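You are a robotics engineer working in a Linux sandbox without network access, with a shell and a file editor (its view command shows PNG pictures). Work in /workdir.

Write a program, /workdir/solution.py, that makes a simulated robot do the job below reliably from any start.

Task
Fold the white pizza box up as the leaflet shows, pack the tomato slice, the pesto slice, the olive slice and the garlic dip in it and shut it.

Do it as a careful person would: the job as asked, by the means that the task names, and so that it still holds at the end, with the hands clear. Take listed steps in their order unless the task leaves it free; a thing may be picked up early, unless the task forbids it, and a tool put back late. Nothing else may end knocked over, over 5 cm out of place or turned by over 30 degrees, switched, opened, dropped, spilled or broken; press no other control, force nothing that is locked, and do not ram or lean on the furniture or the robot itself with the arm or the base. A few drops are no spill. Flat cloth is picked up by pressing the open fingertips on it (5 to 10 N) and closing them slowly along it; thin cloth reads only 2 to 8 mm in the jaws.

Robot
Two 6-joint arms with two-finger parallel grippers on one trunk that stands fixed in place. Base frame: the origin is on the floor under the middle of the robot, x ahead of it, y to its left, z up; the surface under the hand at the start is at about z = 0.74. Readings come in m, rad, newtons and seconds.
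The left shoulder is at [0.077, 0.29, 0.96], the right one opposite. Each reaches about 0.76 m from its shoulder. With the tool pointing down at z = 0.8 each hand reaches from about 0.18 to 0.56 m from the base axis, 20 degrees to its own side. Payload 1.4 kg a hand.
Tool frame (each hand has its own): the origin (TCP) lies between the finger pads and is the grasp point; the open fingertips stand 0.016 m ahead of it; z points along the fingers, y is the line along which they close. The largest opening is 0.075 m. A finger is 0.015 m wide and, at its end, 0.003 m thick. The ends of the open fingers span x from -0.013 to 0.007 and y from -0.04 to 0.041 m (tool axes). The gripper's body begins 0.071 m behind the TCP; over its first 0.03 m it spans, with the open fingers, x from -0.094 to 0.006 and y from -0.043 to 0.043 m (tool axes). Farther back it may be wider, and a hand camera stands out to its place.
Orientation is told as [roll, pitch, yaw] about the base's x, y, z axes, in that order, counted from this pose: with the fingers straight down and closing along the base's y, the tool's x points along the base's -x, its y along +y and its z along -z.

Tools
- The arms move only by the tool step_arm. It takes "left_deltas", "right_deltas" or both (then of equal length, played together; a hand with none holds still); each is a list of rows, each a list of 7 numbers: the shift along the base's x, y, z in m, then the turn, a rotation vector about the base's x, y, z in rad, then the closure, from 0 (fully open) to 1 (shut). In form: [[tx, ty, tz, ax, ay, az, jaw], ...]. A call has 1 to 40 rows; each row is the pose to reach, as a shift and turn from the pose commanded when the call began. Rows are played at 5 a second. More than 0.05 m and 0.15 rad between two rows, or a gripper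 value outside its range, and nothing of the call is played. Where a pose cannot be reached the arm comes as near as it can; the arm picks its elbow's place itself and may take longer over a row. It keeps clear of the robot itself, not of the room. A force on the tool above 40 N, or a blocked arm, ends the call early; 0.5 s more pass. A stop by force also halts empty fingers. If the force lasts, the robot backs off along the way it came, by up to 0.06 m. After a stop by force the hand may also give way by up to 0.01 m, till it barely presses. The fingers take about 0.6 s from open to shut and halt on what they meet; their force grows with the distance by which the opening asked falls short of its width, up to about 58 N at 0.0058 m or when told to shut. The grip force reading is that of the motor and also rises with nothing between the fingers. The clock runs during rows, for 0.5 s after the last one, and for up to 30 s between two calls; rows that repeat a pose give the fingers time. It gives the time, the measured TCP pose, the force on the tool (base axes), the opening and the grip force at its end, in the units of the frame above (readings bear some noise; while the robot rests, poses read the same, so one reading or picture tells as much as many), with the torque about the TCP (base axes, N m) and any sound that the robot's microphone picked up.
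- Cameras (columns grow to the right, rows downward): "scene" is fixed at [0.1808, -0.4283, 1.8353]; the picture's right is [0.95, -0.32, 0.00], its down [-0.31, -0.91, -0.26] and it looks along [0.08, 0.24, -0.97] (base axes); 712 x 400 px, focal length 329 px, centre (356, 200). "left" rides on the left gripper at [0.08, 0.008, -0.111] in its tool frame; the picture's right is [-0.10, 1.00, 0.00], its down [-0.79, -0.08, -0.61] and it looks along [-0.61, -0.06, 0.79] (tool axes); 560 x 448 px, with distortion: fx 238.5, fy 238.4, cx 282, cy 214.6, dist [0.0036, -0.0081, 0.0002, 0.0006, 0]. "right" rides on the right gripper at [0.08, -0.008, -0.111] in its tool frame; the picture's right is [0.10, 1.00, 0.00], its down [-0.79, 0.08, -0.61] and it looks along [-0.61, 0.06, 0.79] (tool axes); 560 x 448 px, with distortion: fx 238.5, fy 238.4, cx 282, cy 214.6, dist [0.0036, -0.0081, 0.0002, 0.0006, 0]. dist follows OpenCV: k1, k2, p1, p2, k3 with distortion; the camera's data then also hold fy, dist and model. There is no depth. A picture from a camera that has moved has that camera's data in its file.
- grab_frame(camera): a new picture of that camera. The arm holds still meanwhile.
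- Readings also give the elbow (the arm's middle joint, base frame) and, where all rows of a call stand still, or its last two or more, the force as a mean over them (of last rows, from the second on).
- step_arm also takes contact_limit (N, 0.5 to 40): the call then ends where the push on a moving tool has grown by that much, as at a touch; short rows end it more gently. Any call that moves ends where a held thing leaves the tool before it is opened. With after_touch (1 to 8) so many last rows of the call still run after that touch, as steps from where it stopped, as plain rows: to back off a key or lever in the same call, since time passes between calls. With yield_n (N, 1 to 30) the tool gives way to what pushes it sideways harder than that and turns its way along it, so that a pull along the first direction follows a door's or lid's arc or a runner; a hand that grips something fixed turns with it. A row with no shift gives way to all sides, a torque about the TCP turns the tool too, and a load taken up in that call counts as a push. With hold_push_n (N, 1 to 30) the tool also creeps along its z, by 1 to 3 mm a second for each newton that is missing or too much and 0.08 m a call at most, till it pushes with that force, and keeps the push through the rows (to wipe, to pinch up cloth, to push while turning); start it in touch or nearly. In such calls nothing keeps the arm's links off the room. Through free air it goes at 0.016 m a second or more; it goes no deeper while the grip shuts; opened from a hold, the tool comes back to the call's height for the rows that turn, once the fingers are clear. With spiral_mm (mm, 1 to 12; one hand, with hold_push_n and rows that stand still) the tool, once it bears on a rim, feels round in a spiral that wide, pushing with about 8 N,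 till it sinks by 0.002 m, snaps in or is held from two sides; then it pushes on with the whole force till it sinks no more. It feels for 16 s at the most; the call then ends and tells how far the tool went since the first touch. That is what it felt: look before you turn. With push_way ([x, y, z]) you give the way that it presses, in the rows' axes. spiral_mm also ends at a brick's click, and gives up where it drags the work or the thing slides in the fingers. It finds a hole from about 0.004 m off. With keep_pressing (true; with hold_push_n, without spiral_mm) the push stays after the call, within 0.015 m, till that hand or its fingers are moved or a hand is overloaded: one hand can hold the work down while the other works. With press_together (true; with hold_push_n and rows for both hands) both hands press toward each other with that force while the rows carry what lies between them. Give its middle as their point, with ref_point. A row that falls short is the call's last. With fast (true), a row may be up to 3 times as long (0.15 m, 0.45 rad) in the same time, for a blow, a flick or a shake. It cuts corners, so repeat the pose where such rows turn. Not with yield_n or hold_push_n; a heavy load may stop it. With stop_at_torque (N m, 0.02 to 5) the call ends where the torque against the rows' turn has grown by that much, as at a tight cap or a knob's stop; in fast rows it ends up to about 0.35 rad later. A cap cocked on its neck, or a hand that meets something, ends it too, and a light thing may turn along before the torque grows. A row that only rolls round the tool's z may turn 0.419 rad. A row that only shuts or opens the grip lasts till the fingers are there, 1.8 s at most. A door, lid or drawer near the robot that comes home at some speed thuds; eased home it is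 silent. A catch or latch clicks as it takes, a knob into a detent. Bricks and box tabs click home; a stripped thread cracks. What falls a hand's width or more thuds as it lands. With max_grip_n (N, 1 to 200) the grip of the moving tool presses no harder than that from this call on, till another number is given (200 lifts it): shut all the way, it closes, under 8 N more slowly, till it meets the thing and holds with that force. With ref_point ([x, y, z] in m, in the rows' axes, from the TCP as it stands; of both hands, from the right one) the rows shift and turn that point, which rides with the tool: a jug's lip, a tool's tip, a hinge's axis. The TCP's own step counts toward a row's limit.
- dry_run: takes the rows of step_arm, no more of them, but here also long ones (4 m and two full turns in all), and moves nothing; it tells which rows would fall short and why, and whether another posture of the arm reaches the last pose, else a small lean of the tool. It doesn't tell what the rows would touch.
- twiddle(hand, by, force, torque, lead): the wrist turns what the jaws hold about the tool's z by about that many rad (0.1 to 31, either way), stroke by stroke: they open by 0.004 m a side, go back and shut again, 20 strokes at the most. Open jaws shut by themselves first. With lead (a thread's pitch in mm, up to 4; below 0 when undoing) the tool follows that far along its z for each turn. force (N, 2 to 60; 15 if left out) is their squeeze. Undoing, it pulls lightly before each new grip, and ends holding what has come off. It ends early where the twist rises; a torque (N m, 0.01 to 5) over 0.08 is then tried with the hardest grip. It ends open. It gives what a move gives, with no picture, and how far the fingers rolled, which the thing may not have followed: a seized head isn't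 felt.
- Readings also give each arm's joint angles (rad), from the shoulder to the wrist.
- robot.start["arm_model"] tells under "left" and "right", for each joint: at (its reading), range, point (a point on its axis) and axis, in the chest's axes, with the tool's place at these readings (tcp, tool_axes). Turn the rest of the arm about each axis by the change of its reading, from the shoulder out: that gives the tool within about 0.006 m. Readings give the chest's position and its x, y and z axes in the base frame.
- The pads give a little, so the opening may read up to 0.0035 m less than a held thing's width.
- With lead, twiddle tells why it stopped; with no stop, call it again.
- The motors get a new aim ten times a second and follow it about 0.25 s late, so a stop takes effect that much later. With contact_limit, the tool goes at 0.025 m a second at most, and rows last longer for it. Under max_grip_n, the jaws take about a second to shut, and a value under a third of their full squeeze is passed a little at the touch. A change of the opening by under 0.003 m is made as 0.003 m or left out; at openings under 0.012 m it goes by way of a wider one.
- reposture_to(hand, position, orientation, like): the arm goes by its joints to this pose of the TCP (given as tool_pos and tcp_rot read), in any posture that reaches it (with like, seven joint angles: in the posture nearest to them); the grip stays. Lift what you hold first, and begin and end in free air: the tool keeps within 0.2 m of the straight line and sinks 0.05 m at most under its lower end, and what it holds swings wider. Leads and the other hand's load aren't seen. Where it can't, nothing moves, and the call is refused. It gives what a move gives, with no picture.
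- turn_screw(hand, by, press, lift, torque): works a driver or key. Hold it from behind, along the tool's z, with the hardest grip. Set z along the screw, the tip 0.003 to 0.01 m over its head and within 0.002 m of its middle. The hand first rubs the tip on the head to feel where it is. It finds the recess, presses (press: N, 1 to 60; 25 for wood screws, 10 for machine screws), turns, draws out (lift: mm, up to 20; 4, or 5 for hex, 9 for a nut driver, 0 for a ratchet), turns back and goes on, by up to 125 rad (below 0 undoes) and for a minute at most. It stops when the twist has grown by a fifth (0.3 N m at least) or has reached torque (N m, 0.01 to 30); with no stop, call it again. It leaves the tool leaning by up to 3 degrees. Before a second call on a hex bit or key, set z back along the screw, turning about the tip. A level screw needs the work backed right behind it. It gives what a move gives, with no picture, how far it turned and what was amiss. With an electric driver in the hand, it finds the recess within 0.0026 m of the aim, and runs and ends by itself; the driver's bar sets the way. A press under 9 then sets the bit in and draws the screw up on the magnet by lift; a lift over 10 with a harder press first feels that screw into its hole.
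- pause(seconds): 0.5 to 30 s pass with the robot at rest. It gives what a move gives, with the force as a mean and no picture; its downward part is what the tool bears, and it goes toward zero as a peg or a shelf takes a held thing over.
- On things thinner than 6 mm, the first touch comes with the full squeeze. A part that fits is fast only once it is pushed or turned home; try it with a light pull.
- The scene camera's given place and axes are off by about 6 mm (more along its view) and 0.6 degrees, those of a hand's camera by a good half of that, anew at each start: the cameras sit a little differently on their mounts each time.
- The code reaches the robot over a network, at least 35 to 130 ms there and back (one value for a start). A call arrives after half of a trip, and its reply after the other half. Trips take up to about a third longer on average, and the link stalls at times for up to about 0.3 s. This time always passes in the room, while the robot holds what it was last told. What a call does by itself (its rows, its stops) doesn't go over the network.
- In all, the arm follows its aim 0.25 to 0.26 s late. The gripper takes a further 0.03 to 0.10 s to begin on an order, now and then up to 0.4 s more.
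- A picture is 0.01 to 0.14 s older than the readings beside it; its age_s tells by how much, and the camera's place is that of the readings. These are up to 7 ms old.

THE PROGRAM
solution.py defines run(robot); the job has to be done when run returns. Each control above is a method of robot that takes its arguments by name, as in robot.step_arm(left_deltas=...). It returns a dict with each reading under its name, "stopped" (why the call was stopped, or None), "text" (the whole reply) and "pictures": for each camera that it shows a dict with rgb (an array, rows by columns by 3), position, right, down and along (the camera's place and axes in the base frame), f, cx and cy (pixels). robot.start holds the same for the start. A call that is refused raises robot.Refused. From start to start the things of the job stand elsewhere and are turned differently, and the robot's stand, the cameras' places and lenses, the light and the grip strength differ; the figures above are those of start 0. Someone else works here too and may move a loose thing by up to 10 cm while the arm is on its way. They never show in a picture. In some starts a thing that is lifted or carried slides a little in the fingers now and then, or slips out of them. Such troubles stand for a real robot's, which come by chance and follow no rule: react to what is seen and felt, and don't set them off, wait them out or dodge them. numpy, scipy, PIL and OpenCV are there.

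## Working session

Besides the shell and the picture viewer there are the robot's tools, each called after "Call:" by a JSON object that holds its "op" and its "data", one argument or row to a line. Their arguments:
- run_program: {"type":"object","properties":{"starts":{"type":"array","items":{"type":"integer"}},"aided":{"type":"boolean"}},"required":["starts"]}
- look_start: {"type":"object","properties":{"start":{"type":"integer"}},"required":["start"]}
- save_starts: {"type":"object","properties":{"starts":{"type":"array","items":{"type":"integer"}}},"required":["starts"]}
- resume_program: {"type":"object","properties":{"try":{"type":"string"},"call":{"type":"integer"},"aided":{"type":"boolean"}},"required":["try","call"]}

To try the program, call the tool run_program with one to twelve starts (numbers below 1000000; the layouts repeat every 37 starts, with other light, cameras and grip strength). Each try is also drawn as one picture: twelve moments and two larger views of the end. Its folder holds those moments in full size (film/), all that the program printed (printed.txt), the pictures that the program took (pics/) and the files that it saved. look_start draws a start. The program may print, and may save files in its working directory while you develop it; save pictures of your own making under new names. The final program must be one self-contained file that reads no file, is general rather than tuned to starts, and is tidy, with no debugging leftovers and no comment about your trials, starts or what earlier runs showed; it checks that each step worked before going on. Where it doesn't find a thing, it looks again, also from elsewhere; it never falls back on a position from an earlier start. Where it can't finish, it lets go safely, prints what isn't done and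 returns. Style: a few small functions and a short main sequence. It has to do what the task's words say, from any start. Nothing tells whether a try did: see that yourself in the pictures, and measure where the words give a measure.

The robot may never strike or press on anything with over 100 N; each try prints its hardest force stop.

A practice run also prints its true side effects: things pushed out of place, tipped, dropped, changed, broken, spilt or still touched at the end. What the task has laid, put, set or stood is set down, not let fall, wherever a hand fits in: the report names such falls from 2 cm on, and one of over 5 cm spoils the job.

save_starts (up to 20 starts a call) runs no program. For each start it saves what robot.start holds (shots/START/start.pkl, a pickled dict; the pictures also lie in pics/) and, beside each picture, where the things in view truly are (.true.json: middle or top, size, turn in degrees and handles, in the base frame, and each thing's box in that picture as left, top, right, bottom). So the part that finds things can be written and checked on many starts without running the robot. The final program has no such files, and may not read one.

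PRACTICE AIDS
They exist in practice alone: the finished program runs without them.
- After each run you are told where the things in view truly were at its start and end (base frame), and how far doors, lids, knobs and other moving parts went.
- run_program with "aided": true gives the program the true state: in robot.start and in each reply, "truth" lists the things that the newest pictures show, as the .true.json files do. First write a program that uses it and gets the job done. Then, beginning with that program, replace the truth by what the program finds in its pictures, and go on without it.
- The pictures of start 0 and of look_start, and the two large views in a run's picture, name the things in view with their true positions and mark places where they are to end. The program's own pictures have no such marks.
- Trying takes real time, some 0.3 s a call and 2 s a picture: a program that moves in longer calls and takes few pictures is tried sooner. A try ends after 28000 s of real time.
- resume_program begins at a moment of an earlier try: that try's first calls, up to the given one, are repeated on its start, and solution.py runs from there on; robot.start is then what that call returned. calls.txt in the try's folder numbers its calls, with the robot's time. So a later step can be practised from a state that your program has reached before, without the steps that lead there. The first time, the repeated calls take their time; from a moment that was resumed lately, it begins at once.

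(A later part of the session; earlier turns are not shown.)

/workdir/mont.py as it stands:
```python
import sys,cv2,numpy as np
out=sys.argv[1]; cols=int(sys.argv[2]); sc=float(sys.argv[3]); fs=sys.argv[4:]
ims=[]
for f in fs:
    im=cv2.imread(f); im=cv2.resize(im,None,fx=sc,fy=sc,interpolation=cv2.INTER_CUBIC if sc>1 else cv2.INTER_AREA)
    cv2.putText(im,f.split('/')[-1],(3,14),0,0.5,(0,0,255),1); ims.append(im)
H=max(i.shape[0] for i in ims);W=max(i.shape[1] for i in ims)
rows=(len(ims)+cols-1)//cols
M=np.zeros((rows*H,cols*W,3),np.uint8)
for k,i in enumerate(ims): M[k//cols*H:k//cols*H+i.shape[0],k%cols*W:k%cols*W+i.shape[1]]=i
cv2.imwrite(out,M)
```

View /workdir/v/m.png

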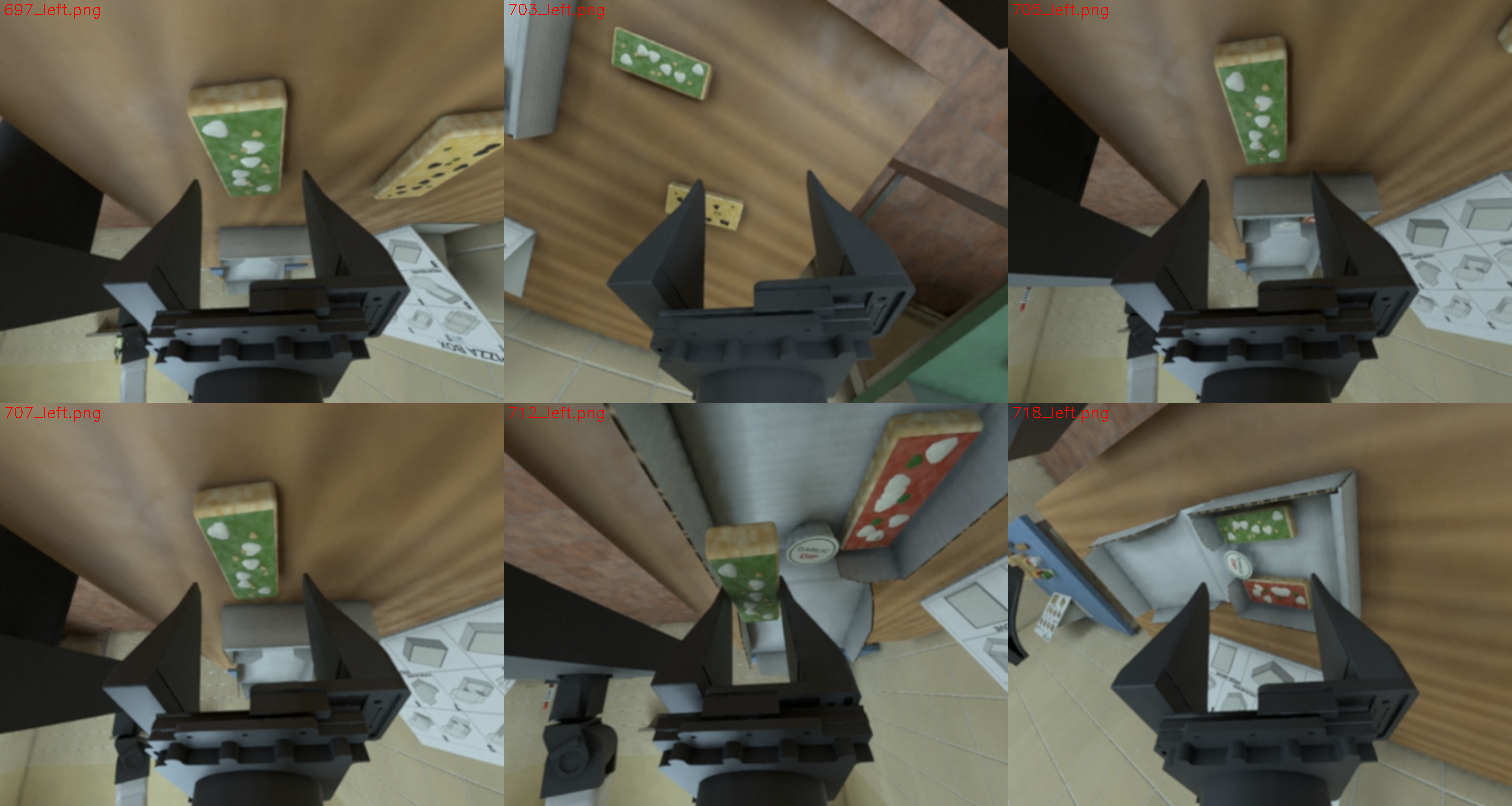

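```bash
cd /workdir; cat x4.py; for r in 075 076 077 078; do for d in runs/${r}_*; do echo "## $d"; grep -v '^=====' $d/printed.txt | sed -E 's/\{see[^}]*\} //g' | cut -c1-330 | head -14; done; done
```

```text
def st(job, name, tag, pic=False):
    arm = job.arms['left']; s = job.robot
    if pic: job.grab('left')
    t = s.T[name]
    print('%s %.1f/%.1f' % (tag, arm.gap, arm.reply['left_grip_force']), end='')
    if pic: print(' w%.0f t%.0f z%.0f' % (t['size'][0] * 1000, t.get('tilt', -1), t['centre'][2] * 1000 - 740), end='')
    print(' ¦ ', end='')
def take(job, name, grip):
    arm = job.arms['left']
    for _ in range(3):
        g = list(grasps(job, name, [grip]))
        if not g: return None
        spot = g[0][0]
        if not all(still_there(job, name, hand_on(spot, grip, h, OPEN), w) for h, w in ((60, 15), (HEIGHT[name] + 5, 7))): continue
        x, y, yaw = job.foods[name]; spot = x, y, spot[2] + (name != DIP) * ((yaw - spot[2]) % 180 - 90)
        arm.move([hand_on(spot, grip, HEIGHT[name] + 3, WIDE), hand_on(spot, grip, 0, WIDE)], speed=60, wait=0.2)
        return spot
def run(robot):
    job = Job(Spy(robot)); arm = job.arms['left']; calibrate(job); clear_table(job)
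    global note
    note = lambda *a, **k: None
    for along in (-24, -24, -44, -44, -44):
      for name, kind in (('tomato slice', 'L1'), ('olive slice', 'P'), ('pesto slice', 'same')):
        try:
            grip = Grip(30, along, 0); spot = take(job, name, grip)
            if not spot: print('none'); continue
            print(name[:3], kind, along, end=' ')
            arm.move([hand_on(spot, grip)], wait=2.4, grip=4.6); st(job, name, 'G')
            gap, limit = dict(L1=(0, 1), P=(arm.gap - 0.4, 200), same=(0, 4.6))[kind]
            arm.move([hand_on(spot, grip, 0, gap)], wait=1, grip=limit); st(job, name, 'H')
            ok = arm.move([hand_on(spot, grip, 72, gap)], speed=150, wait=0.8, grip=limit); st(job, name, 'up', True)
            ok = ok and arm.move([hand_on(spot, grip, 12, gap)], speed=90, grip=limit) and arm.move([hand_on(spot, grip, 0, gap)], speed=40, wait=0.2, grip=limit); st(job, name, 'down')
            arm.move([hand_on(spot, grip, 0, 58)] * 4 * ok + [Aim(*arm.where(), 58)] * 3 * (not ok) + [hand_on(spot, grip, 60, 58)], speed=50); st(job, name, 'off', True); print()
        except Failed as f: print(f)
    job.withdraw(); print('=' * 2600)
## runs/075_start13
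oli 0.21 moved [-4.2  0.6] err [-15.7  -3.6] oli 0.14 moved [-0.8  0.9] err [-16.5  -2.7] (42, 0, 0) gap 44/3
pes 0.27 moved [-2.  -0.9] err [-10.7  -4. ] pes 0.27 moved [ 0.  -0.3] err [-10.7  -4.3] (15, 0, 0) gap 43/3
tom 0.26 moved [1.2 0.6] err [-11.   -2.1] tom 0.26 moved [0.9 1.1] err [-10.1  -1. ] (15, 0, 0) gap 42/5
oli G2 45.3/2.0 ¦ up 41.2/5.1 w50 t47 z48 ¦ swing 41.2/5.3 w50 t48 z49 ¦ [! 79  3 (left hand): LEFT] down 4.6/1.3 w50 t0 z6 ¦ off 57.5/0.1 w50 t0 z7 ¦ 
none
tom G1 45.1/1.1 ¦ up 45.1/0.8 w50 t48 z49 ¦ swing 45.1/1.0 w50 t50 z50 ¦ [! 96  4 (left hand): LEFT] down 20.2/1.9 w50 t0 z1 ¦ off 57.5/0.0 w50 t0 z4 ¦ 
tom G1 51.3/1.2 ¦ G5 39.1/6.1 ¦ up 39.1/6.0 w50 t36 z49 ¦ swing 39.1/6.3 w50 t37 z51 ¦ down 39.1/6.6 w50 t0 z4 ¦ off 58.2/0.1 w50 t0 z4 ¦ 
pes G3.5 41.6/4.8 ¦ up 41.6/5.1 w50 t0 z83 ¦ swing 41.6/4.7 w50 t0 z81 ¦ down 41.6/4.8 w50 t1 z10 ¦ off 57.5/0.1 w50 t0 z9 ¦ 
pes G3.5 42.8/3.9 ¦ G4.5 42.8/3.7 ¦ up 42.8/4.0 w50 t1 z80 ¦ swing 42.8/3.4 w50 t1 z82 ¦ down 42.8/3.1 w50 t0 z9 ¦ off 57.7/0.0 w50 t0 z9 ¦ 
oli 8 0 G 0.0/0.1 w50 t1 z6 ¦ up 0.0/0.0 w50 t0 z7 ¦ down 0.0/0.1 w50 t0 z6 ¦ off 58.2/0.1 w50 t0 z7 ¦ 
tom 8 -4 G 4.1/2.0 w50 t0 z2 ¦ up 0.0/32.6 w50 t0 z3 ¦ down 0.0/32.5 w50 t0 z1 ¦ off 58.2/0.0 w50 t0 z3 ¦ 
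pes 0 -4 G 44.6/1.6 w50 t0 z9 ¦ up 44.6/2.8 w50 t0 z42 ¦ down 44.6/2.3 w50 t0 z9 ¦ off 57.5/0.0 w50 t0 z9 ¦ 
## runs/075_start18
pes 0.13 moved [ 1.  -0.6] err [ 1.3 -1.3] pes 0.12 moved [-0.  -0.1] err [ 1.2 -1.4] (-15, 15, 8) gap 43/4
gar 0.26 moved [ 0.8 -1.7] err [ 3.8 -3.1] gar 0.23 moved [-0.5  0.6] err [ 3.4 -2.4] (15, 0, 0) gap 50/7
oli 0.28 moved [-2.   0.1] err [ 2.9 -1.6] oli 0.22 moved [-1.2  0.1] err [ 1.7 -1.5] (15, 0, 0) gap 43/3
tom 0.23 moved [ 2.2 -1.3] err [ 2.5 -2.2] tom 0.14 moved [ 1.3 -0.3] err [ 3.8 -2.6] (0, 0, 0) gap 41/6
oli G2 45.6/1.9 ¦ up 45.6/1.5 w50 t40 z53 ¦ swing 45.6/1.1 w50 t41 z53 ¦ down 45.6/0.9 w50 t0 z9 ¦ off 57.5/0.1 w50 t0 z9 ¦ 
oli G2 44.9/2.7 ¦ G3 44.9/1.9 ¦ G4 44.3/2.2 ¦ G5 44.3/2.7 ¦ G6 44.3/2.4 ¦ up 44.3/3.0 w50 t0 z79 ¦ swing 44.3/2.7 w50 t1 z78 ¦ down 44.5/3.1 w50 t0 z9 ¦ off 58.6/0.0 w50 t0 z9 ¦ 
tom G1 45.4/1.4 ¦ up 45.4/1.6 w50 t0 z79 ¦ swing 45.4/2.2 w50 t50 z50 ¦ [! 124  4 (left hand): LEFT] down 11.5/2.9 w50 t0 z5 ¦ off 58.2/0.1 w50 t0 z6 ¦ 
tom G1 45.4/2.2 ¦ G5 40.7/5.1 ¦ up 40.7/5.4 w50 t0 z77 ¦ swing 40.7/4.9 w50 t1 z76 ¦ down 40.7/5.9 w50 t0 z6 ¦ off 57.8/0.1 w50 t0 z6 ¦ 
pes G3.5 42.8/3.7 ¦ up 42.8/3.6 w50 t0 z79 ¦ swing 42.8/3.7 w50 t1 z77 ¦ down 42.8/4.0 w50 t0 z9 ¦ off 58.0/0.0 w50 t0 z9 ¦ 
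pes G3.5 42.8/3.4 ¦ G4.5 42.8/3.7 ¦ up 42.8/3.7 w50 t0 z78 ¦ swing 42.8/3.7 w50 t0 z82 ¦ down 42.8/3.6 w50 t1 z10 ¦ off 58.0/0.0 w50 t0 z9 ¦ 
oli 8 0 G 42.0/5.0 w50 t1 z9 ¦ up 42.0/4.4 w50 t6 z41 ¦ down 42.0/4.8 w50 t1 z9 ¦ off 58.0/0.0 w50 t0 z9 ¦ 
tom 8 -4 G 41.8/4.5 w50 t7 z9 ¦ up 41.8/4.2 w50 t7 z42 ¦ down 41.8/5.0 w50 t2 z7 ¦ off 58.0/0.0 w50 t0 z6 ¦ 
pes 0 -4 G 42.8/3.5 w50 t0 z9 ¦ up 42.8/3.6 w50 t0 z41 ¦ down 43.0/3.4 w50 t0 z9 ¦ off 58.0/0.1 w50 t0 z9 ¦ 
## runs/075_start2
tom 0.23 moved [-1.1  0. ] err [-10.5  -1.7] tom 0.22 moved [1.1 1.4] err [-9.4 -0.4] (-15, -15, 0) gap 44/2
gar 0.28 moved [-1.2 -3.5] err [-8.4 -5.6] gar 0.26 moved [-0.3  0. ] err [-8.6 -5.6] (15, 0, 0) gap 50/6
oli 0.28 moved [-1.9 -0.3] err [-10.2  -3.8] oli 0.27 moved [-0.6  0.2] err [-10.8  -3.6] (15, 0, 0) gap 44/3
oli G2 42.8/3.8 ¦ up 42.8/3.6 w50 t0 z78 ¦ swing 42.8/3.3 w50 t0 z81 ¦ down 42.8/4.0 w50 t0 z9 ¦ off 57.8/0.0 w50 t0 z9 ¦ 
oli G2 43.7/2.3 ¦ G3 43.7/2.3 ¦ G4 43.7/3.1 ¦ G5 39.5/6.9 ¦ G6 39.5/6.2 ¦ up 39.5/6.3 w50 t0 z81 ¦ swing 39.5/7.1 w50 t0 z82 ¦ down 39.5/6.7 w50 t1 z10 ¦ off 58.5/0.1 w50 t0 z9 ¦ 
tom G1 44.5/2.8 ¦ up 44.5/2.7 w50 t0 z78 ¦ swing 44.5/2.4 w50 t0 z81 ¦ down 44.5/2.0 w50 t0 z9 ¦ off 57.8/0.0 w50 t0 z9 ¦ 
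tom G1 45.2/2.1 ¦ G5 42.0/4.3 ¦ up 42.0/3.9 w50 t0 z80 ¦ swing 42.0/4.5 w50 t0 z81 ¦ down 42.0/4.4 w50 t1 z10 ¦ off 58.0/0.0 w50 t0 z9 ¦ 
pes G3.5 43.0/3.6 ¦ up 43.0/3.3 w50 t2 z80 ¦ swing 43.0/3.5 w50 t2 z78 ¦ down 43.0/3.7 w50 t0 z9 ¦ off 58.0/0.1 w50 t0 z9 ¦ 
pes G3.5 43.0/3.2 ¦ G4.5 43.0/3.6 ¦ up 43.0/3.1 w50 t0 z81 ¦ swing 43.0/3.6 w50 t1 z82 ¦ down 43.0/3.6 w50 t0 z9 ¦ off 58.0/0.1 w50 t0 z9 ¦ 
oli 8 0 G 40.3/6.0 w50 t1 z9 ¦ up 40.0/5.7 w50 t6 z38 ¦ down 40.3/5.3 w50 t1 z9 ¦ off 58.3/0.1 w50 t0 z9 ¦ 
tom 8 -4 G 44.0/3.1 w50 t1 z9 ¦ [! 202  4 (left hand): LEFT] up 32.3/0.0 w50 t0 z9 ¦ down 0.0/6.5 w50 t0 z6 ¦ off 57.5/0.0 w50 t0 z8 ¦ 
pes 0 -4 G 41.5/5.3 w50 t0 z9 ¦ up 41.5/5.3 w50 t0 z43 ¦ down 41.5/5.0 w50 t0 z9 ¦ off 57.5/0.0 w50 t0 z9 ¦ 
## runs/075_start8
oli 0.24 moved [-0.9 -1.2] err [2.6 0.4] oli 0.23 moved [-0.3  0.2] err [2.3 0.5] (15, 0, 0) gap 44/3
pes 0.27 moved [ 1.  -0.6] err [4.4 0.3] pes 0.28 moved [0.1 0.1] err [4.5 0.4] (15, 0, 0) gap 41/5
oli G2 46.2/1.2 ¦ up 46.2/0.8 w50 t50 z50 ¦ [! 63  3 (left hand): LEFT] swing 29.1/0.2 w50 t0 z9 ¦ down 0.0/16.4 w50 t0 z7 ¦ off 57.7/0.0 w50 t0 z8 ¦ 
oli G2 46.2/1.0 ¦ G3 41.2/5.3 ¦ G4 41.2/4.9 ¦ G5 41.2/5.6 ¦ G6 41.2/5.1 ¦ up 41.2/5.2 w50 t0 z78 ¦ swing 41.2/5.3 w50 t0 z82 ¦ down 41.2/5.5 w50 t0 z8 ¦ off 58.3/0.0 w50 t0 z8 ¦ 
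tom G1 45.3/1.6 ¦ up 45.3/1.2 w50 t6 z77 ¦ swing 45.3/1.3 w50 t7 z76 ¦ down 45.3/1.9 w50 t0 z9 ¦ off 58.3/0.1 w50 t0 z9 ¦ 
tom G1 47.4/1.1 ¦ G5 42.5/4.0 ¦ up 42.5/4.5 w50 t0 z79 ¦ swing 42.5/4.0 w50 t0 z79 ¦ down 42.5/4.5 w50 t0 z9 ¦ off 58.6/0.1 w50 t0 z9 ¦ 
pes G3.5 43.7/3.6 ¦ up 40.6/6.4 w50 t5 z76 ¦ swing 40.6/6.8 w50 t6 z78 ¦ down 40.6/6.8 w50 t0 z9 ¦ off 57.7/0.0 w50 t0 z9 ¦ 
pes G3.5 42.8/4.0 ¦ G4.5 42.8/4.0 ¦ up 42.8/3.6 w50 t0 z79 ¦ swing 42.8/3.9 w50 t0 z78 ¦ down 42.8/3.2 w50 t0 z9 ¦ off 57.7/0.0 w50 t0 z9 ¦ 
oli 8 0 G 44.6/2.4 w50 t1 z8 ¦ [! 163  4 (left hand): LEFT] up 34.1/0.0 w50 t0 z8 ¦ down 0.0/29.4 w50 t0 z7 ¦ off 58.3/0.1 w50 t0 z8 ¦ 
tom 8 -4 G 43.1/4.0 w50 t1 z9 ¦ up 39.1/6.5 w50 t8 z37 ¦ down 36.0/21.5 w50 t2 z9 ¦ off 58.3/0.0 w50 t0 z9 ¦ 
pes 0 -4 G 42.8/3.4 w50 t0 z9 ¦ up 42.8/4.0 w50 t0 z43 ¦ down 42.8/3.5 w50 t0 z9 ¦ off 57.7/0.1 w50 t0 z9 ¦ 
## runs/076_start13
oli 0.21 moved [-4.2  2. ] err [-15.4  -3.4] oli 0.21 moved [-30.3  50.7] err [ -7.6 -13.7] tom 0.26 moved [2.5 1.6] err [-9.9 -1.4] tom 0.26 moved [-0.9 -1.3] err [-10.9  -2.7] (15, 0, 0) gap 42.3/4.0
oli (30, -24, 0) 41.5 7 [! 59  8 (left hand): LEFT] G 40.7/5.8 ¦ up 40.7/5.9 w50 t1 z65 ¦ down 40.7/5.9 ¦ off 57.7/0.1 w50 t0 z9 ¦ 
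tom (30, -24, 0) 41.5 200 [! 71  8 (left hand): LEFT] G 41.4/5.7 ¦ up 41.4/4.8 w50 t1 z68 ¦ down 41.4/4.9 ¦ off 58.2/0.2 w50 t0 z9 ¦ 
pes (30, -24, 0) 42.5 8 [! 83  11 (left hand): LEFT] G 42.6/4.4 ¦ up 42.3/4.5 w50 t3 z66 ¦ down 42.3/3.2 ¦ off 58.4/0.1 w50 t0 z9 ¦ 
gar (30, 0, 0) 41.5 7 G 50.1/7.1 ¦ up 50.1/6.5 w51 t0 z72 ¦ down 50.1/6.6 ¦ off 58.2/0.0 w51 t0 z11 ¦ 
gar (30, 0, 0) 41.5 9 G 49.9/11.6 ¦ up 49.9/11.4 w51 t0 z72 ¦ down 49.9/11.8 ¦ off 58.0/0.1 w51 t0 z11 ¦ 
none
tom (15, 15, -8) 41.5 7 [! 119  9 (left hand): LEFT] G 39.8/5.3 ¦ up 42.6/0.1 w50 t0 z9 ¦ down 42.3/0.1 ¦ off 58.4/0.1 w50 t1 z8 ¦ 
pes (30, -24, 0) 40.5 8 G 40.7/5.7 ¦ up 40.7/6.5 w50 t0 z70 ¦ down 40.7/6.4 ¦ off 57.7/0.0 w50 t0 z9 ¦ 
oli (30, -24, 0) 41.5 7 G 41.9/4.6 ¦ up 41.9/4.3 w50 t33 z39 ¦ down 41.9/4.8 ¦ off 57.7/0.1 w50 t0 z9 ¦ 
tom (30, 0, 0) 41.5 7 G 42.1/3.3 ¦ up 42.1/3.1 w50 t1 z67 ¦ down 42.1/2.8 ¦ off 58.2/0.1 w50 t1 z8 ¦ 
pes (30, 0, 0) 41.5 7 G 42.1/4.1 ¦ up 42.1/4.1 w50 t0 z68 ¦ down 42.1/4.0 ¦ off 58.2/0.1 w50 t0 z9 ¦ 
## runs/076_start14
tom 0.26 moved [-1.4 -0.1] err [3.9 4.1] tom 0.27 moved [-0.2  0.2] err [3.7 4.4] [! 58  9 (left hand): LEFT] (15, 0, 0) gap 40.6/6.3
gar 0.26 moved [1.7 1.1] err [6.8 5. ] gar 0.22 moved [0.8 1.2] err [7.6 6.2] (15, 0, 0) gap 49.9/6.7
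pes 0.24 moved [-2.6 -1. ] err [ 5.8 10.3] pes 0.16 moved [-2.5  2. ] err [ 3.3 12.3] [! 82  12 (left hand): LEFT] (42, 0, 0) gap 39.4/8.2
pes 0.22 moved [-0.5 -0.4] err [5.  9.2] pes 0.19 moved [-1.7  2.4] err [ 3.2 11.6] [! 92  9 (left hand): LEFT] (30, 0, 0) gap 41.5/4.3
slid [-69.2  10.2   0. ] [-69.5  -4.5  -2. ] | g12/0 F4,-1,-1 box434,-385,-5 
oli 0.27 moved [ 0.5 -0.7] err [ 3.1 11.1] oli 0.21 moved [-0.3  0.6] err [ 2.8 11.6] [! 108  9 (left hand): LEFT] (0, 0, 0) gap 39.8/7.9
oli (30, -24, 0) 41.5 7 [! 122  8 (left hand): LEFT] G 41.1/1.3 ¦ up 41.1/0.6 w50 t36 z41 ¦ down 41.1/1.3 ¦ off 58.0/0.0 w50 t0 z9 ¦ 
tom (30, -24, 0) 41.5 200 [! 134  7 (left hand): LEFT] G 41.1/6.0 ¦ up 41.1/5.5 w50 t0 z70 ¦ down 41.1/6.1 ¦ off 58.0/0.0 w50 t0 z9 ¦ 
pes (30, -24, 0) 42.5 8 [! 146  10 (left hand): LEFT] G 41.8/3.6 ¦ up 41.8/4.5 w50 t0 z67 ¦ down 41.8/3.9 ¦ off 57.8/0.1 w50 t0 z9 ¦ 
gar (30, 0, 0) 41.5 7 G 50.3/7.4 ¦ up 50.3/6.5 w51 t0 z69 ¦ down 50.3/7.0 ¦ off 58.2/0.0 w51 t0 z11 ¦ 
gar (30, 0, 0) 41.5 9 G 50.3/7.0 ¦ up 50.3/6.7 w51 t0 z71 ¦ down 50.3/6.5 ¦ off 58.2/0.0 w51 t0 z11 ¦ 
oli (15, 0, 8) 41.5 7 [! 184  9 (left hand): LEFT] G 41.7/1.4 ¦ up 41.4/0.1 w50 t0 z9 ¦ down 41.4/0.1 ¦ off 58.3/0.0 w50 t0 z8 ¦ 
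tom (15, 15, -8) 41.5 7 [! 197  10 (left hand): LEFT] G 41.3/0.2 ¦ up 41.3/0.0 w50 t0 z9 ¦ down 41.3/0.1 ¦ off 58.3/0.1 w50 t0 z8 ¦ 
pes (30, -24, 0) 40.5 8 [! 211  10 (left hand): LEFT] G 40.6/5.3 ¦ up 40.5/5.8 w50 t0 z71 ¦ down 40.5/5.1 ¦ off 57.4/0.1 w50 t0 z9 ¦ 
## runs/076_start18
pes 0.14 moved [ 1.3 -0.8] err [ 1.5 -1.2] pes 0.12 moved [ 0.2 -0.2] err [ 1.7 -1.4] [! 40  11 (left hand): LEFT] (-15, 15, 8) gap 41.4/6.1
oli 0.27 moved [-2.4  1.9] err [ 2.8 -0. ] oli 0.20 moved [-1.1 -0.1] err [ 1.7 -0.1] [! 51  9 (left hand): LEFT] (15, 0, 0) gap 39.5/6.9
tom 0.23 moved [ 1.9 -1.4] err [ 2.8 -2.1] tom 0.17 moved [ 0.  -0.6] err [ 2.9 -2.7] [! 61  10 (left hand): LEFT] (0, 0, 0) gap 39.7/5.5
tom 0.16 moved [ 3.4 -0.9] err [ 4.2 -2.6] tom 0.08 moved [1.3 0.1] err [ 5.5 -2.5] [! 71  8 (left hand): LEFT] (15, 0, 0) gap 40.5/5.0
oli 0.28 moved [ 0.1 -2.3] err [ 3.5 -1.3] oli 0.26 moved [-0.4  0.1] err [ 3.1 -1.2] (15, 0, 0) gap 41.8/2.4
gar 0.27 moved [ 0.6 -1.1] err [ 3.1 -2.8] gar 0.26 moved [-0.3 -0.1] err [ 2.9 -2.9] (15, 0, 0) gap 50.2/7.3
oli (30, -24, 0) 41.5 7 [! 105  10 (left hand): LEFT] G 40.3/3.8 ¦ up 40.3/4.2 w50 t1 z68 ¦ down 40.3/4.1 ¦ off 58.4/0.1 w50 t0 z9 ¦ 
tom (30, -24, 0) 41.5 200 G 41.2/1.1 ¦ up 40.9/0.1 w50 t0 z9 ¦ down 40.9/0.0 ¦ off 58.0/0.1 w50 t1 z9 ¦ 
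pes (30, -24, 0) 42.5 8 [! 129  10 (left hand): LEFT] G 42.2/4.0 ¦ up 42.2/4.2 w50 t1 z67 ¦ down 42.2/4.2 ¦ off 58.2/0.0 w50 t0 z9 ¦ 
gar (30, 0, 0) 41.5 7 G 50.4/9.0 ¦ up 50.4/9.6 w51 t0 z69 ¦ down 50.4/9.0 ¦ off 58.4/0.1 w51 t0 z11 ¦ 
gar (30, 0, 0) 41.5 9 G 50.2/12.0 ¦ up 50.2/11.5 w51 t0 z69 ¦ down 50.2/11.7 ¦ off 58.2/0.1 w51 t0 z11 ¦ 
oli (15, 0, 8) 41.5 7 [! 165  11 (left hand): LEFT] G 41.6/3.8 ¦ up 41.6/2.6 w50 t7 z66 ¦ down 41.6/3.1 ¦ off 57.5/0.0 w50 t0 z9 ¦ 
tom (15, 15, -8) 41.5 7 G 40.3/1.3 ¦ up 40.1/0.0 w50 t1 z9 ¦ down 39.9/0.2 ¦ off 58.0/0.0 w50 t2 z6 ¦ 
pes (30, -24, 0) 40.5 8 [! 199  10 (left hand): LEFT] G 40.7/6.6 ¦ [! 200  2 (left hand): LEFT] up 40.5/6.5 w50 t0 z28 ¦ off 57.5/0.1 w50 t0 z9 ¦ 
## runs/077_start19
oli 0.30 moved [4.3 1.5] err [1.8 5.2] oli 0.27 moved [-3.5  1.7] err [-1.7  6.9] (42, -15, 0) gap 43.0/3.6
pes 0.25 moved [-0.   0.5] err [-2.1  2.8] pes 0.25 moved [-0.1  1.4] err [-2.2  4.2] (15, 0, 0) gap 42.9/3.5
gar 0.25 moved [0.7 0.4] err [-0.4  2.9] gar 0.28 moved [0.1 0.1] err [-0.3  2.9] (15, 0, 0) gap 50.5/3.1
tom A  43.1/3.3 ¦  42.8/3.9 ¦ [! 78  3 (left hand): LEFT]  41.6/5.2 ¦  43.2/3.4 ¦  42.8/3.8 ¦ [! 87  2 (left hand): LEFT]  41.5/4.9 ¦  43.1/3.3 ¦  42.8/3.6 ¦ [! 96  2 (left hand): LEFT]  41.5/5.2 ¦  43.1/3.3 ¦  42.8/3.7 ¦ [! 105  2 (left hand): LEFT]  41.7/4.3 ¦ [! 108  4 (left hand): LEFT]  41.3/6.0 ¦  42.9/3.6 ¦ 
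e 42.9/0.1 ¦ e 42.9/0.1 ¦ e 42.9/0.1 ¦ e 42.9/0.0 ¦ e 42.9/0.0 ¦ e 42.9/0.1 ¦ 
oli B  43.8/2.7 ¦  42.9/3.8 ¦  43.7/2.9 ¦  44.6/2.5 ¦ + 41.6/4.8 ¦  45.2/2.0 ¦ [! 141  3 (left hand): LEFT] + 42.0/4.5 ¦  42.4/4.4 ¦  43.3/3.3 ¦  43.3/3.0 ¦  43.3/3.4 ¦  43.9/2.2 ¦  42.3/4.6 ¦  42.6/4.0 ¦  42.7/3.5 ¦  42.9/3.7 ¦ 
pes C  40.7/5.7 ¦  41.1/5.9 ¦  41.2/5.6 ¦  41.8/4.6 ¦  43.2/3.6 ¦  43.5/3.3 ¦  43.7/3.9 ¦  43.8/2.2 ¦  41.6/5.3 ¦  41.5/4.7 ¦  42.1/4.1 ¦  43.3/3.0 ¦  43.5/3.3 ¦  43.7/3.1 ¦ 
## runs/077_start2
tom 0.23 moved [-1.1  0.1] err [-10.5  -1.8] tom 0.23 moved [ 0.2 -0.1] err [-10.3  -2. ] (-15, -15, 0) gap 41.5/5.3
gar 0.27 moved [-1.7 -2.3] err [-8.5 -5.3] gar 0.27 moved [-0.3  0. ] err [-8.8 -5.3] (15, 0, 0) gap 50.5/3.4
oli 0.27 moved [-1.8  1. ] err [-10.5  -3.4] oli 0.27 moved [0.3 1.3] err [-10.2  -2.1] (15, 0, 0) gap 42.8/3.7
tom A [! 87  3 (left hand): LEFT]  41.5/5.3 ¦  43.0/3.3 ¦ [! 93  2 (left hand): LEFT]  42.5/4.8 ¦  43.0/3.2 ¦  42.8/3.8 ¦ [! 102  3 (left hand): LEFT]  41.3/5.6 ¦  43.0/3.6 ¦ [! 108  2 (left hand): LEFT]  41.8/4.6 ¦ [! 111  2 (left hand): LEFT]  41.5/5.5 ¦  43.0/3.9 ¦ [! 117  3 (left hand): LEFT]  42.0/4.8 ¦ [! 120  2 (left hand
e 42.3/0.0 ¦ e 42.3/0.1 ¦ e 42.3/0.1 ¦ e 42.3/0.1 ¦ e 42.3/0.1 ¦ e 42.3/0.2 ¦ 
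oli B  44.7/2.4 ¦ + 41.5/4.9 ¦  42.8/3.7 ¦  44.5/2.1 ¦ + 41.5/5.3 ¦  38.7/6.9 ¦  41.5/3.3 ¦  45.7/2.4 ¦ [! 159  3 (left hand): LEFT] + 42.3/2.7 ¦  42.0/2.6 ¦  38.5/8.3 ¦  46.7/2.9 ¦ [! 166  2 (left hand): LEFT] + 43.2/2.9 ¦  40.3/3.7 ¦  41.0/3.9 ¦  41.8/2.3 ¦  39.8/4.6 ¦  40.0/4.5 ¦ 
pes C  41.0/6.1 ¦  41.0/6.1 ¦  41.3/5.4 ¦  42.8/3.8 ¦  43.0/3.5 ¦  43.5/2.7 ¦  43.7/3.4 ¦  41.0/6.0 ¦  41.0/5.6 ¦  41.5/4.5 ¦  42.0/4.2 ¦  43.2/3.4 ¦  43.5/3.1 ¦  41.5/5.0 ¦ 
## runs/077_start8
oli 0.24 moved [-1.2 -1.4] err [2.6 0.6] oli 0.23 moved [-0.5 -0.2] err [2.1 0.3] (15, 0, 0) gap 40.6/6.4
pes 0.27 moved [ 0.4 -0.3] err [3.9 0.8] pes 0.28 moved [ 0.2 -0.1] err [4.  0.7] (15, 0, 0) gap 42.8/3.8
tom A [! 61  1 (left hand): LEFT]  41.5/5.1 ¦ [! 64  2 (left hand): LEFT]  42.2/4.6 ¦ [! 67  2 (left hand): LEFT]  41.2/5.2 ¦ [! 70  1 (left hand): LEFT]  41.2/5.3 ¦ [! 73  2 (left hand): LEFT]  41.8/4.7 ¦ [! 76  2 (left hand): LEFT]  41.8/5.3 ¦ [! 79  1 (left hand): LEFT]  41.2/5.8 ¦ [! 82  1 (left hand): LEFT]  40.3/6.5 ¦ [! 8
e 42.5/0.0 ¦ e 42.5/0.0 ¦ e 42.5/0.1 ¦ e 42.5/0.1 ¦ e 42.5/0.1 ¦ e 42.5/0.1 ¦ 
oli B  42.8/4.2 ¦  42.8/3.8 ¦  42.8/3.3 ¦  41.2/5.5 ¦  43.7/2.9 ¦  42.2/4.3 ¦  42.2/4.4 ¦  43.1/3.7 ¦  44.3/1.9 ¦ [! 138  2 (left hand): LEFT] + 39.4/6.5 ¦  42.5/2.9 ¦  41.5/4.0 ¦  41.8/3.5 ¦  42.5/3.2 ¦  41.8/3.5 ¦ 
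pes C  40.9/6.2 ¦  40.9/6.1 ¦  42.5/3.7 ¦  41.5/5.4 ¦  41.2/5.7 ¦  43.4/2.9 ¦  43.7/2.7 ¦  39.4/7.7 ¦  40.9/5.3 ¦  41.2/4.5 ¦  42.5/3.5 ¦  40.3/5.3 ¦  40.6/5.6 ¦  40.9/5.0 ¦ 
## runs/078_start14
tom 0.25 moved [-1.1 -0.6] err [4.3 4.4] tom 0.26 moved [0.2 0.9] err [4.5 5.3] (15, 0, 0) gap 43.3/3.5
gar 0.28 moved [1.5 0.2] err [5.1 5.3] gar 0.23 moved [1.6 0.1] err [6.7 5.3] (15, 0, 0) gap 50.1/10.3
pes 0.20 moved [-4.2  3.2] err [ 3.1 13.6] pes 0.11 moved [-1.3  3.2] err [ 1.8 16.8] (42, 0, 0) gap 41.7/4.5
[! 86  19 (left hand): LEFT] slid [-62.8 -31.    0. ] [-63.9 -42.7   1. ] | g12/0 F0,0,-2 box434,-385,-5 
slid [-46.3 -52.5   0. ] [-47.4 -58.7   1. ] | g12/0 F1,1,-1 box434,-385,-5 
oli 0.26 moved [ 2.  -0.3] err [ 3.7 10.1] oli 0.23 moved [0.4 1.3] err [ 4.1 11.4] (15, 0, 0) gap 43.2/3.5
tom L1 -24 G 43.5/3.4 ¦ H 43.5/2.9 ¦ up 43.5/2.9 w50 t0 z81 ¦ down 43.5/2.5 ¦ off 57.4/0.0 w50 t0 z9 ¦ 
oli P -24 G 43.0/3.7 ¦ H 43.0/4.0 ¦ up 42.9/3.5 w50 t0 z79 ¦ down 42.9/3.2 ¦ off 57.9/0.1 w50 t0 z9 ¦ 
pes same -24 G 43.5/3.3 ¦ H 43.5/3.1 ¦ up 40.5/6.2 w50 t11 z71 ¦ down 40.6/6.6 ¦ off 57.6/0.1 w50 t0 z9 ¦ 
tom L1 -24 G 42.6/3.9 ¦ H 42.6/3.9 ¦ up 42.6/4.0 w50 t0 z79 ¦ down 42.6/4.0 ¦ off 57.6/0.0 w50 t0 z9 ¦ 
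oli P -24 G 43.3/3.5 ¦ H 43.3/2.9 ¦ up 43.3/3.0 w50 t0 z77 ¦ down 43.3/3.3 ¦ off 58.3/0.1 w50 t0 z9 ¦ 
pes same -24 G 43.0/3.3 ¦ H 43.0/3.0 ¦ up 43.0/3.4 w50 t0 z79 ¦ down 43.0/3.2 ¦ off 58.0/0.1 w50 t0 z9 ¦ 
tom L1 -44 G 43.3/2.7 ¦ H 43.3/3.3 ¦ up 43.3/2.5 w50 t3 z78 ¦ down 43.3/3.1 ¦ off 58.3/0.0 w50 t0 z9 ¦ 
oli P -44 G 40.4/6.3 ¦ H 40.4/6.4 ¦ up 40.4/6.7 w50 t0 z79 ¦ down 40.4/7.0 ¦ off 58.3/0.0 w50 t0 z9 ¦ 
## runs/078_start18
pes 0.11 moved [ 0.3 -1.2] err [ 0.5 -1.7] pes 0.09 moved [ 0.1 -0.2] err [ 0.6 -1.9] (-15, 15, 0) gap 42.6/3.5
tom 0.24 moved [ 1.3 -1.9] err [ 1.8 -2.7] tom 0.19 moved [ 1.3 -0.3] err [ 3.2 -3.1] (0, 0, 0) gap 40.1/6.3
oli 0.29 moved [-1.3  1.6] err [ 3.7 -0.6] oli 0.23 moved [-0.9  0.2] err [ 2.8 -0.4] (15, 0, 0) gap 43.5/3.0
gar 0.26 moved [ 1.1 -1. ] err [ 3.5 -3. ] gar 0.26 moved [0.1 0.3] err [ 3.6 -2.7] (15, 0, 0) gap 50.2/7.0
tom L1 -24 G 39.9/6.0 ¦ H 34.2/18.9 ¦ up 29.2/6.6 w50 t2 z79 ¦ down 29.8/5.9 ¦ off 58.0/0.0 w50 t0 z9 ¦ 
oli P -24 G 43.3/3.9 ¦ H 43.3/3.1 ¦ up 43.3/2.6 w50 t0 z79 ¦ down 43.3/3.3 ¦ off 58.4/0.1 w50 t0 z9 ¦ 
pes same -24 G 41.8/5.0 ¦ H 41.8/4.5 ¦ up 41.8/5.0 w50 t0 z78 ¦ down 41.8/4.7 ¦ off 57.8/0.1 w50 t0 z9 ¦ 
tom L1 -24 G 30.7/5.3 ¦ H 30.7/5.5 ¦ up 30.4/4.2 w50 t3 z77 ¦ down 30.4/4.8 ¦ off 58.6/0.0 w50 t0 z9 ¦ 
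oli P -24 G 43.9/2.6 ¦ H 43.9/2.2 ¦ up 43.9/2.9 w50 t0 z79 ¦ down 43.9/2.6 ¦ off 57.8/0.1 w50 t0 z9 ¦ 
pes same -24 G 43.0/3.6 ¦ H 43.0/3.5 ¦ up 43.0/3.4 w50 t0 z78 ¦ down 43.0/3.7 ¦ off 58.2/0.0 w50 t0 z9 ¦ 
tom L1 -44 G 30.9/4.9 ¦ H 27.9/6.9 ¦ up 28.1/6.0 w50 t3 z78 ¦ down 28.1/6.1 ¦ off 58.2/0.1 w50 t0 z9 ¦ 
oli P -44 G 43.5/2.5 ¦ H 43.5/3.2 ¦ up 43.5/3.0 w50 t0 z80 ¦ down 43.5/2.8 ¦ off 58.6/0.0 w50 t0 z9 ¦ 
pes same -44 G 43.5/3.0 ¦ H 43.5/2.9 ¦ up 43.5/3.1 w50 t7 z75 ¦ down 43.5/3.6 ¦ off 58.4/0.1 w50 t0 z9 ¦ 
tom L1 -44 G 29.4/5.0 ¦ H 29.4/5.2 ¦ up 29.2/3.7 w50 t8 z72 ¦ down 29.2/3.8 ¦ off 58.2/0.1 w50 t0 z9 ¦ 
## runs/078_start19
gar 0.27 moved [-0.2 -1. ] err [-0.6  0.8] gar 0.27 moved [-0.2  0.1] err [-0.8  0.9] (15, 0, 0) gap 50.2/7.1
slid [-19.3 -67.3   0. ] [-12.7 -64.6  -1. ] | g12/0 F5,-1,-1 box459,-80,-24 
slid [-62.4 -31.7   0. ] [-56.1 -33.2   1. ] | g12/0 F0,-1,-1 box447,-89,-23 
pes 0.26 moved [-0.2 -0.4] err [-1.6  2.3] pes 0.25 moved [-0.1  0.2] err [-1.7  2.5] (15, 0, 0) gap 42.4/4.0
oli 0.28 moved [-1.7 -1.3] err [-0.3  3. ] oli 0.27 moved [1.3 1.5] err [1.  4.4] (42, 0, 0) gap 41.9/5.2
tom L1 -24 G 42.7/3.5 ¦ H 42.7/3.6 ¦ up 42.7/3.6 w50 t0 z78 ¦ down 42.7/3.7 ¦ off 57.7/0.0 w50 t0 z9 ¦ 
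oli P -24 G 43.1/3.3 ¦ H 43.1/3.7 ¦ up 43.1/3.3 w50 t2 z77 ¦ down 43.1/3.4 ¦ off 58.1/0.0 w50 t0 z9 ¦ 
pes same -24 G 43.5/2.8 ¦ H 43.5/3.3 ¦ up 43.5/2.5 w50 t0 z81 ¦ down 43.5/2.7 ¦ off 58.5/0.0 w50 t0 z9 ¦ 
tom L1 -24 G 43.3/3.2 ¦ H 43.3/3.8 ¦ up 43.3/3.0 w50 t0 z78 ¦ down 43.3/3.4 ¦ off 58.3/0.0 w50 t0 z9 ¦ 
oli P -24 G 42.4/4.5 ¦ H 42.4/4.8 ¦ up 42.3/4.2 w50 t0 z78 ¦ down 42.3/4.5 ¦ off 58.3/0.1 w50 t0 z9 ¦ 
pes same -24 G 41.7/4.9 ¦ H 41.7/4.8 ¦ up 41.7/4.7 w50 t0 z80 ¦ down 41.7/5.3 ¦ off 57.7/0.0 w50 t0 z9 ¦ 
tom L1 -44 G 43.8/2.8 ¦ H 43.8/3.2 ¦ up 43.8/2.7 w50 t2 z76 ¦ down 43.8/2.9 ¦ off 57.8/0.0 w50 t0 z9 ¦ 
oli P -44 G 41.7/5.0 ¦ H 41.7/4.8 ¦ up 41.7/4.3 w50 t0 z80 ¦ down 41.7/4.6 ¦ off 57.7/0.2 w50 t0 z9 ¦ 
pes same -44 G 41.7/4.9 ¦ H 41.7/4.9 ¦ up 41.7/4.4 w50 t0 z79 ¦ down 41.7/5.5 ¦ off 57.7/0.1 w50 t0 z9 ¦ 
```

```bash
cd /workdir; p=runs/079_start14/pics; python3 mont.py v/m.png 3 0.9 $p/{724,727,733,738,742,745}_left.png; grep -ho 'gap [34][0-9.]*/[0-9.]*' runs/079_*/printed.txt | sort | awk '{printf "%s ", $2}'; cat runs/079_start14/pics/738_left.json | head -c 600; ls runs/079_start14/film
```

```text
34.3/6.7 39.1/7.6 40.1/7.4 40.3/6.2 40.3/6.4 40.3/6.5 40.6/6.3 40.6/6.8 40.9/5.9 41.0/5.5 41.0/5.8 41.0/6.2 41.3/5.5 41.6/4.9 41.6/5.1 41.6/5.1 41.7/5.2 41.8/4.4 41.8/4.6 41.8/4.7 41.8/4.8 41.8/4.9 42.0/5.0 42.0/5.0 42.1/4.7 42.1/4.9 42.2/4.1 42.3/4.5 42.4/3.9 42.4/3.9 42.4/4.3 42.5/3.4 42.6/3.6 42.6/3.6 42.6/4.1 42.6/4.8 42.7/3.6 42.8/3.1 42.8/3.8 42.8/4.2 42.9/3.1 42.9/3.5 42.9/3.7 42.9/4.0 42/46 43.0/3.3 43.0/3.5 43.1/3.8 43.2/2.8 43.2/2.9 43.2/3.2 43.2/3.3 43.2/3.3 43.2/3.3 43.2/3.4 43.2/3.5 43.3/2.8 43.3/3.0 43.3/3.4 43.3/3.5 43.3/3.5 43.4/2.9 43.4/3.0 43.4/3.4 43.5/3.0 43.5/3.5 43.6/3.7 43.7/3.0 43.7/3.1 43.7/3.4 43.8/2.9 43/46 43/46 43/47 43/47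 44/46 44/47 44/47 44/48 44/48 45/49 45/49 45/49 46.0/9.5 49.8/5.9 49.8/9.4 49/53 49/53 {"position": [0.2632, 0.0341, 1.0065], "right": [-0.4943, 0.6865, -0.5333], "down": [0.606, 0.712, 0.3548], "along": [0.6233, -0.1478, -0.7679], "f": 238.5, "cx": 282.0, "cy": 214.6, "fy": 238.4, "dist": [0.0036, -0.0081, 0.0002, 0.0006, 0], "model": "radial", "age_s": 0.044}00_0s.png
01_51s.png
02_93s.png
03_175s.png
04_294s.png
05_418s.png
06_652s.png
07_853s.png
08_1059s.png
09_1312s.png
10_1540s.png
11_1854s.png
```

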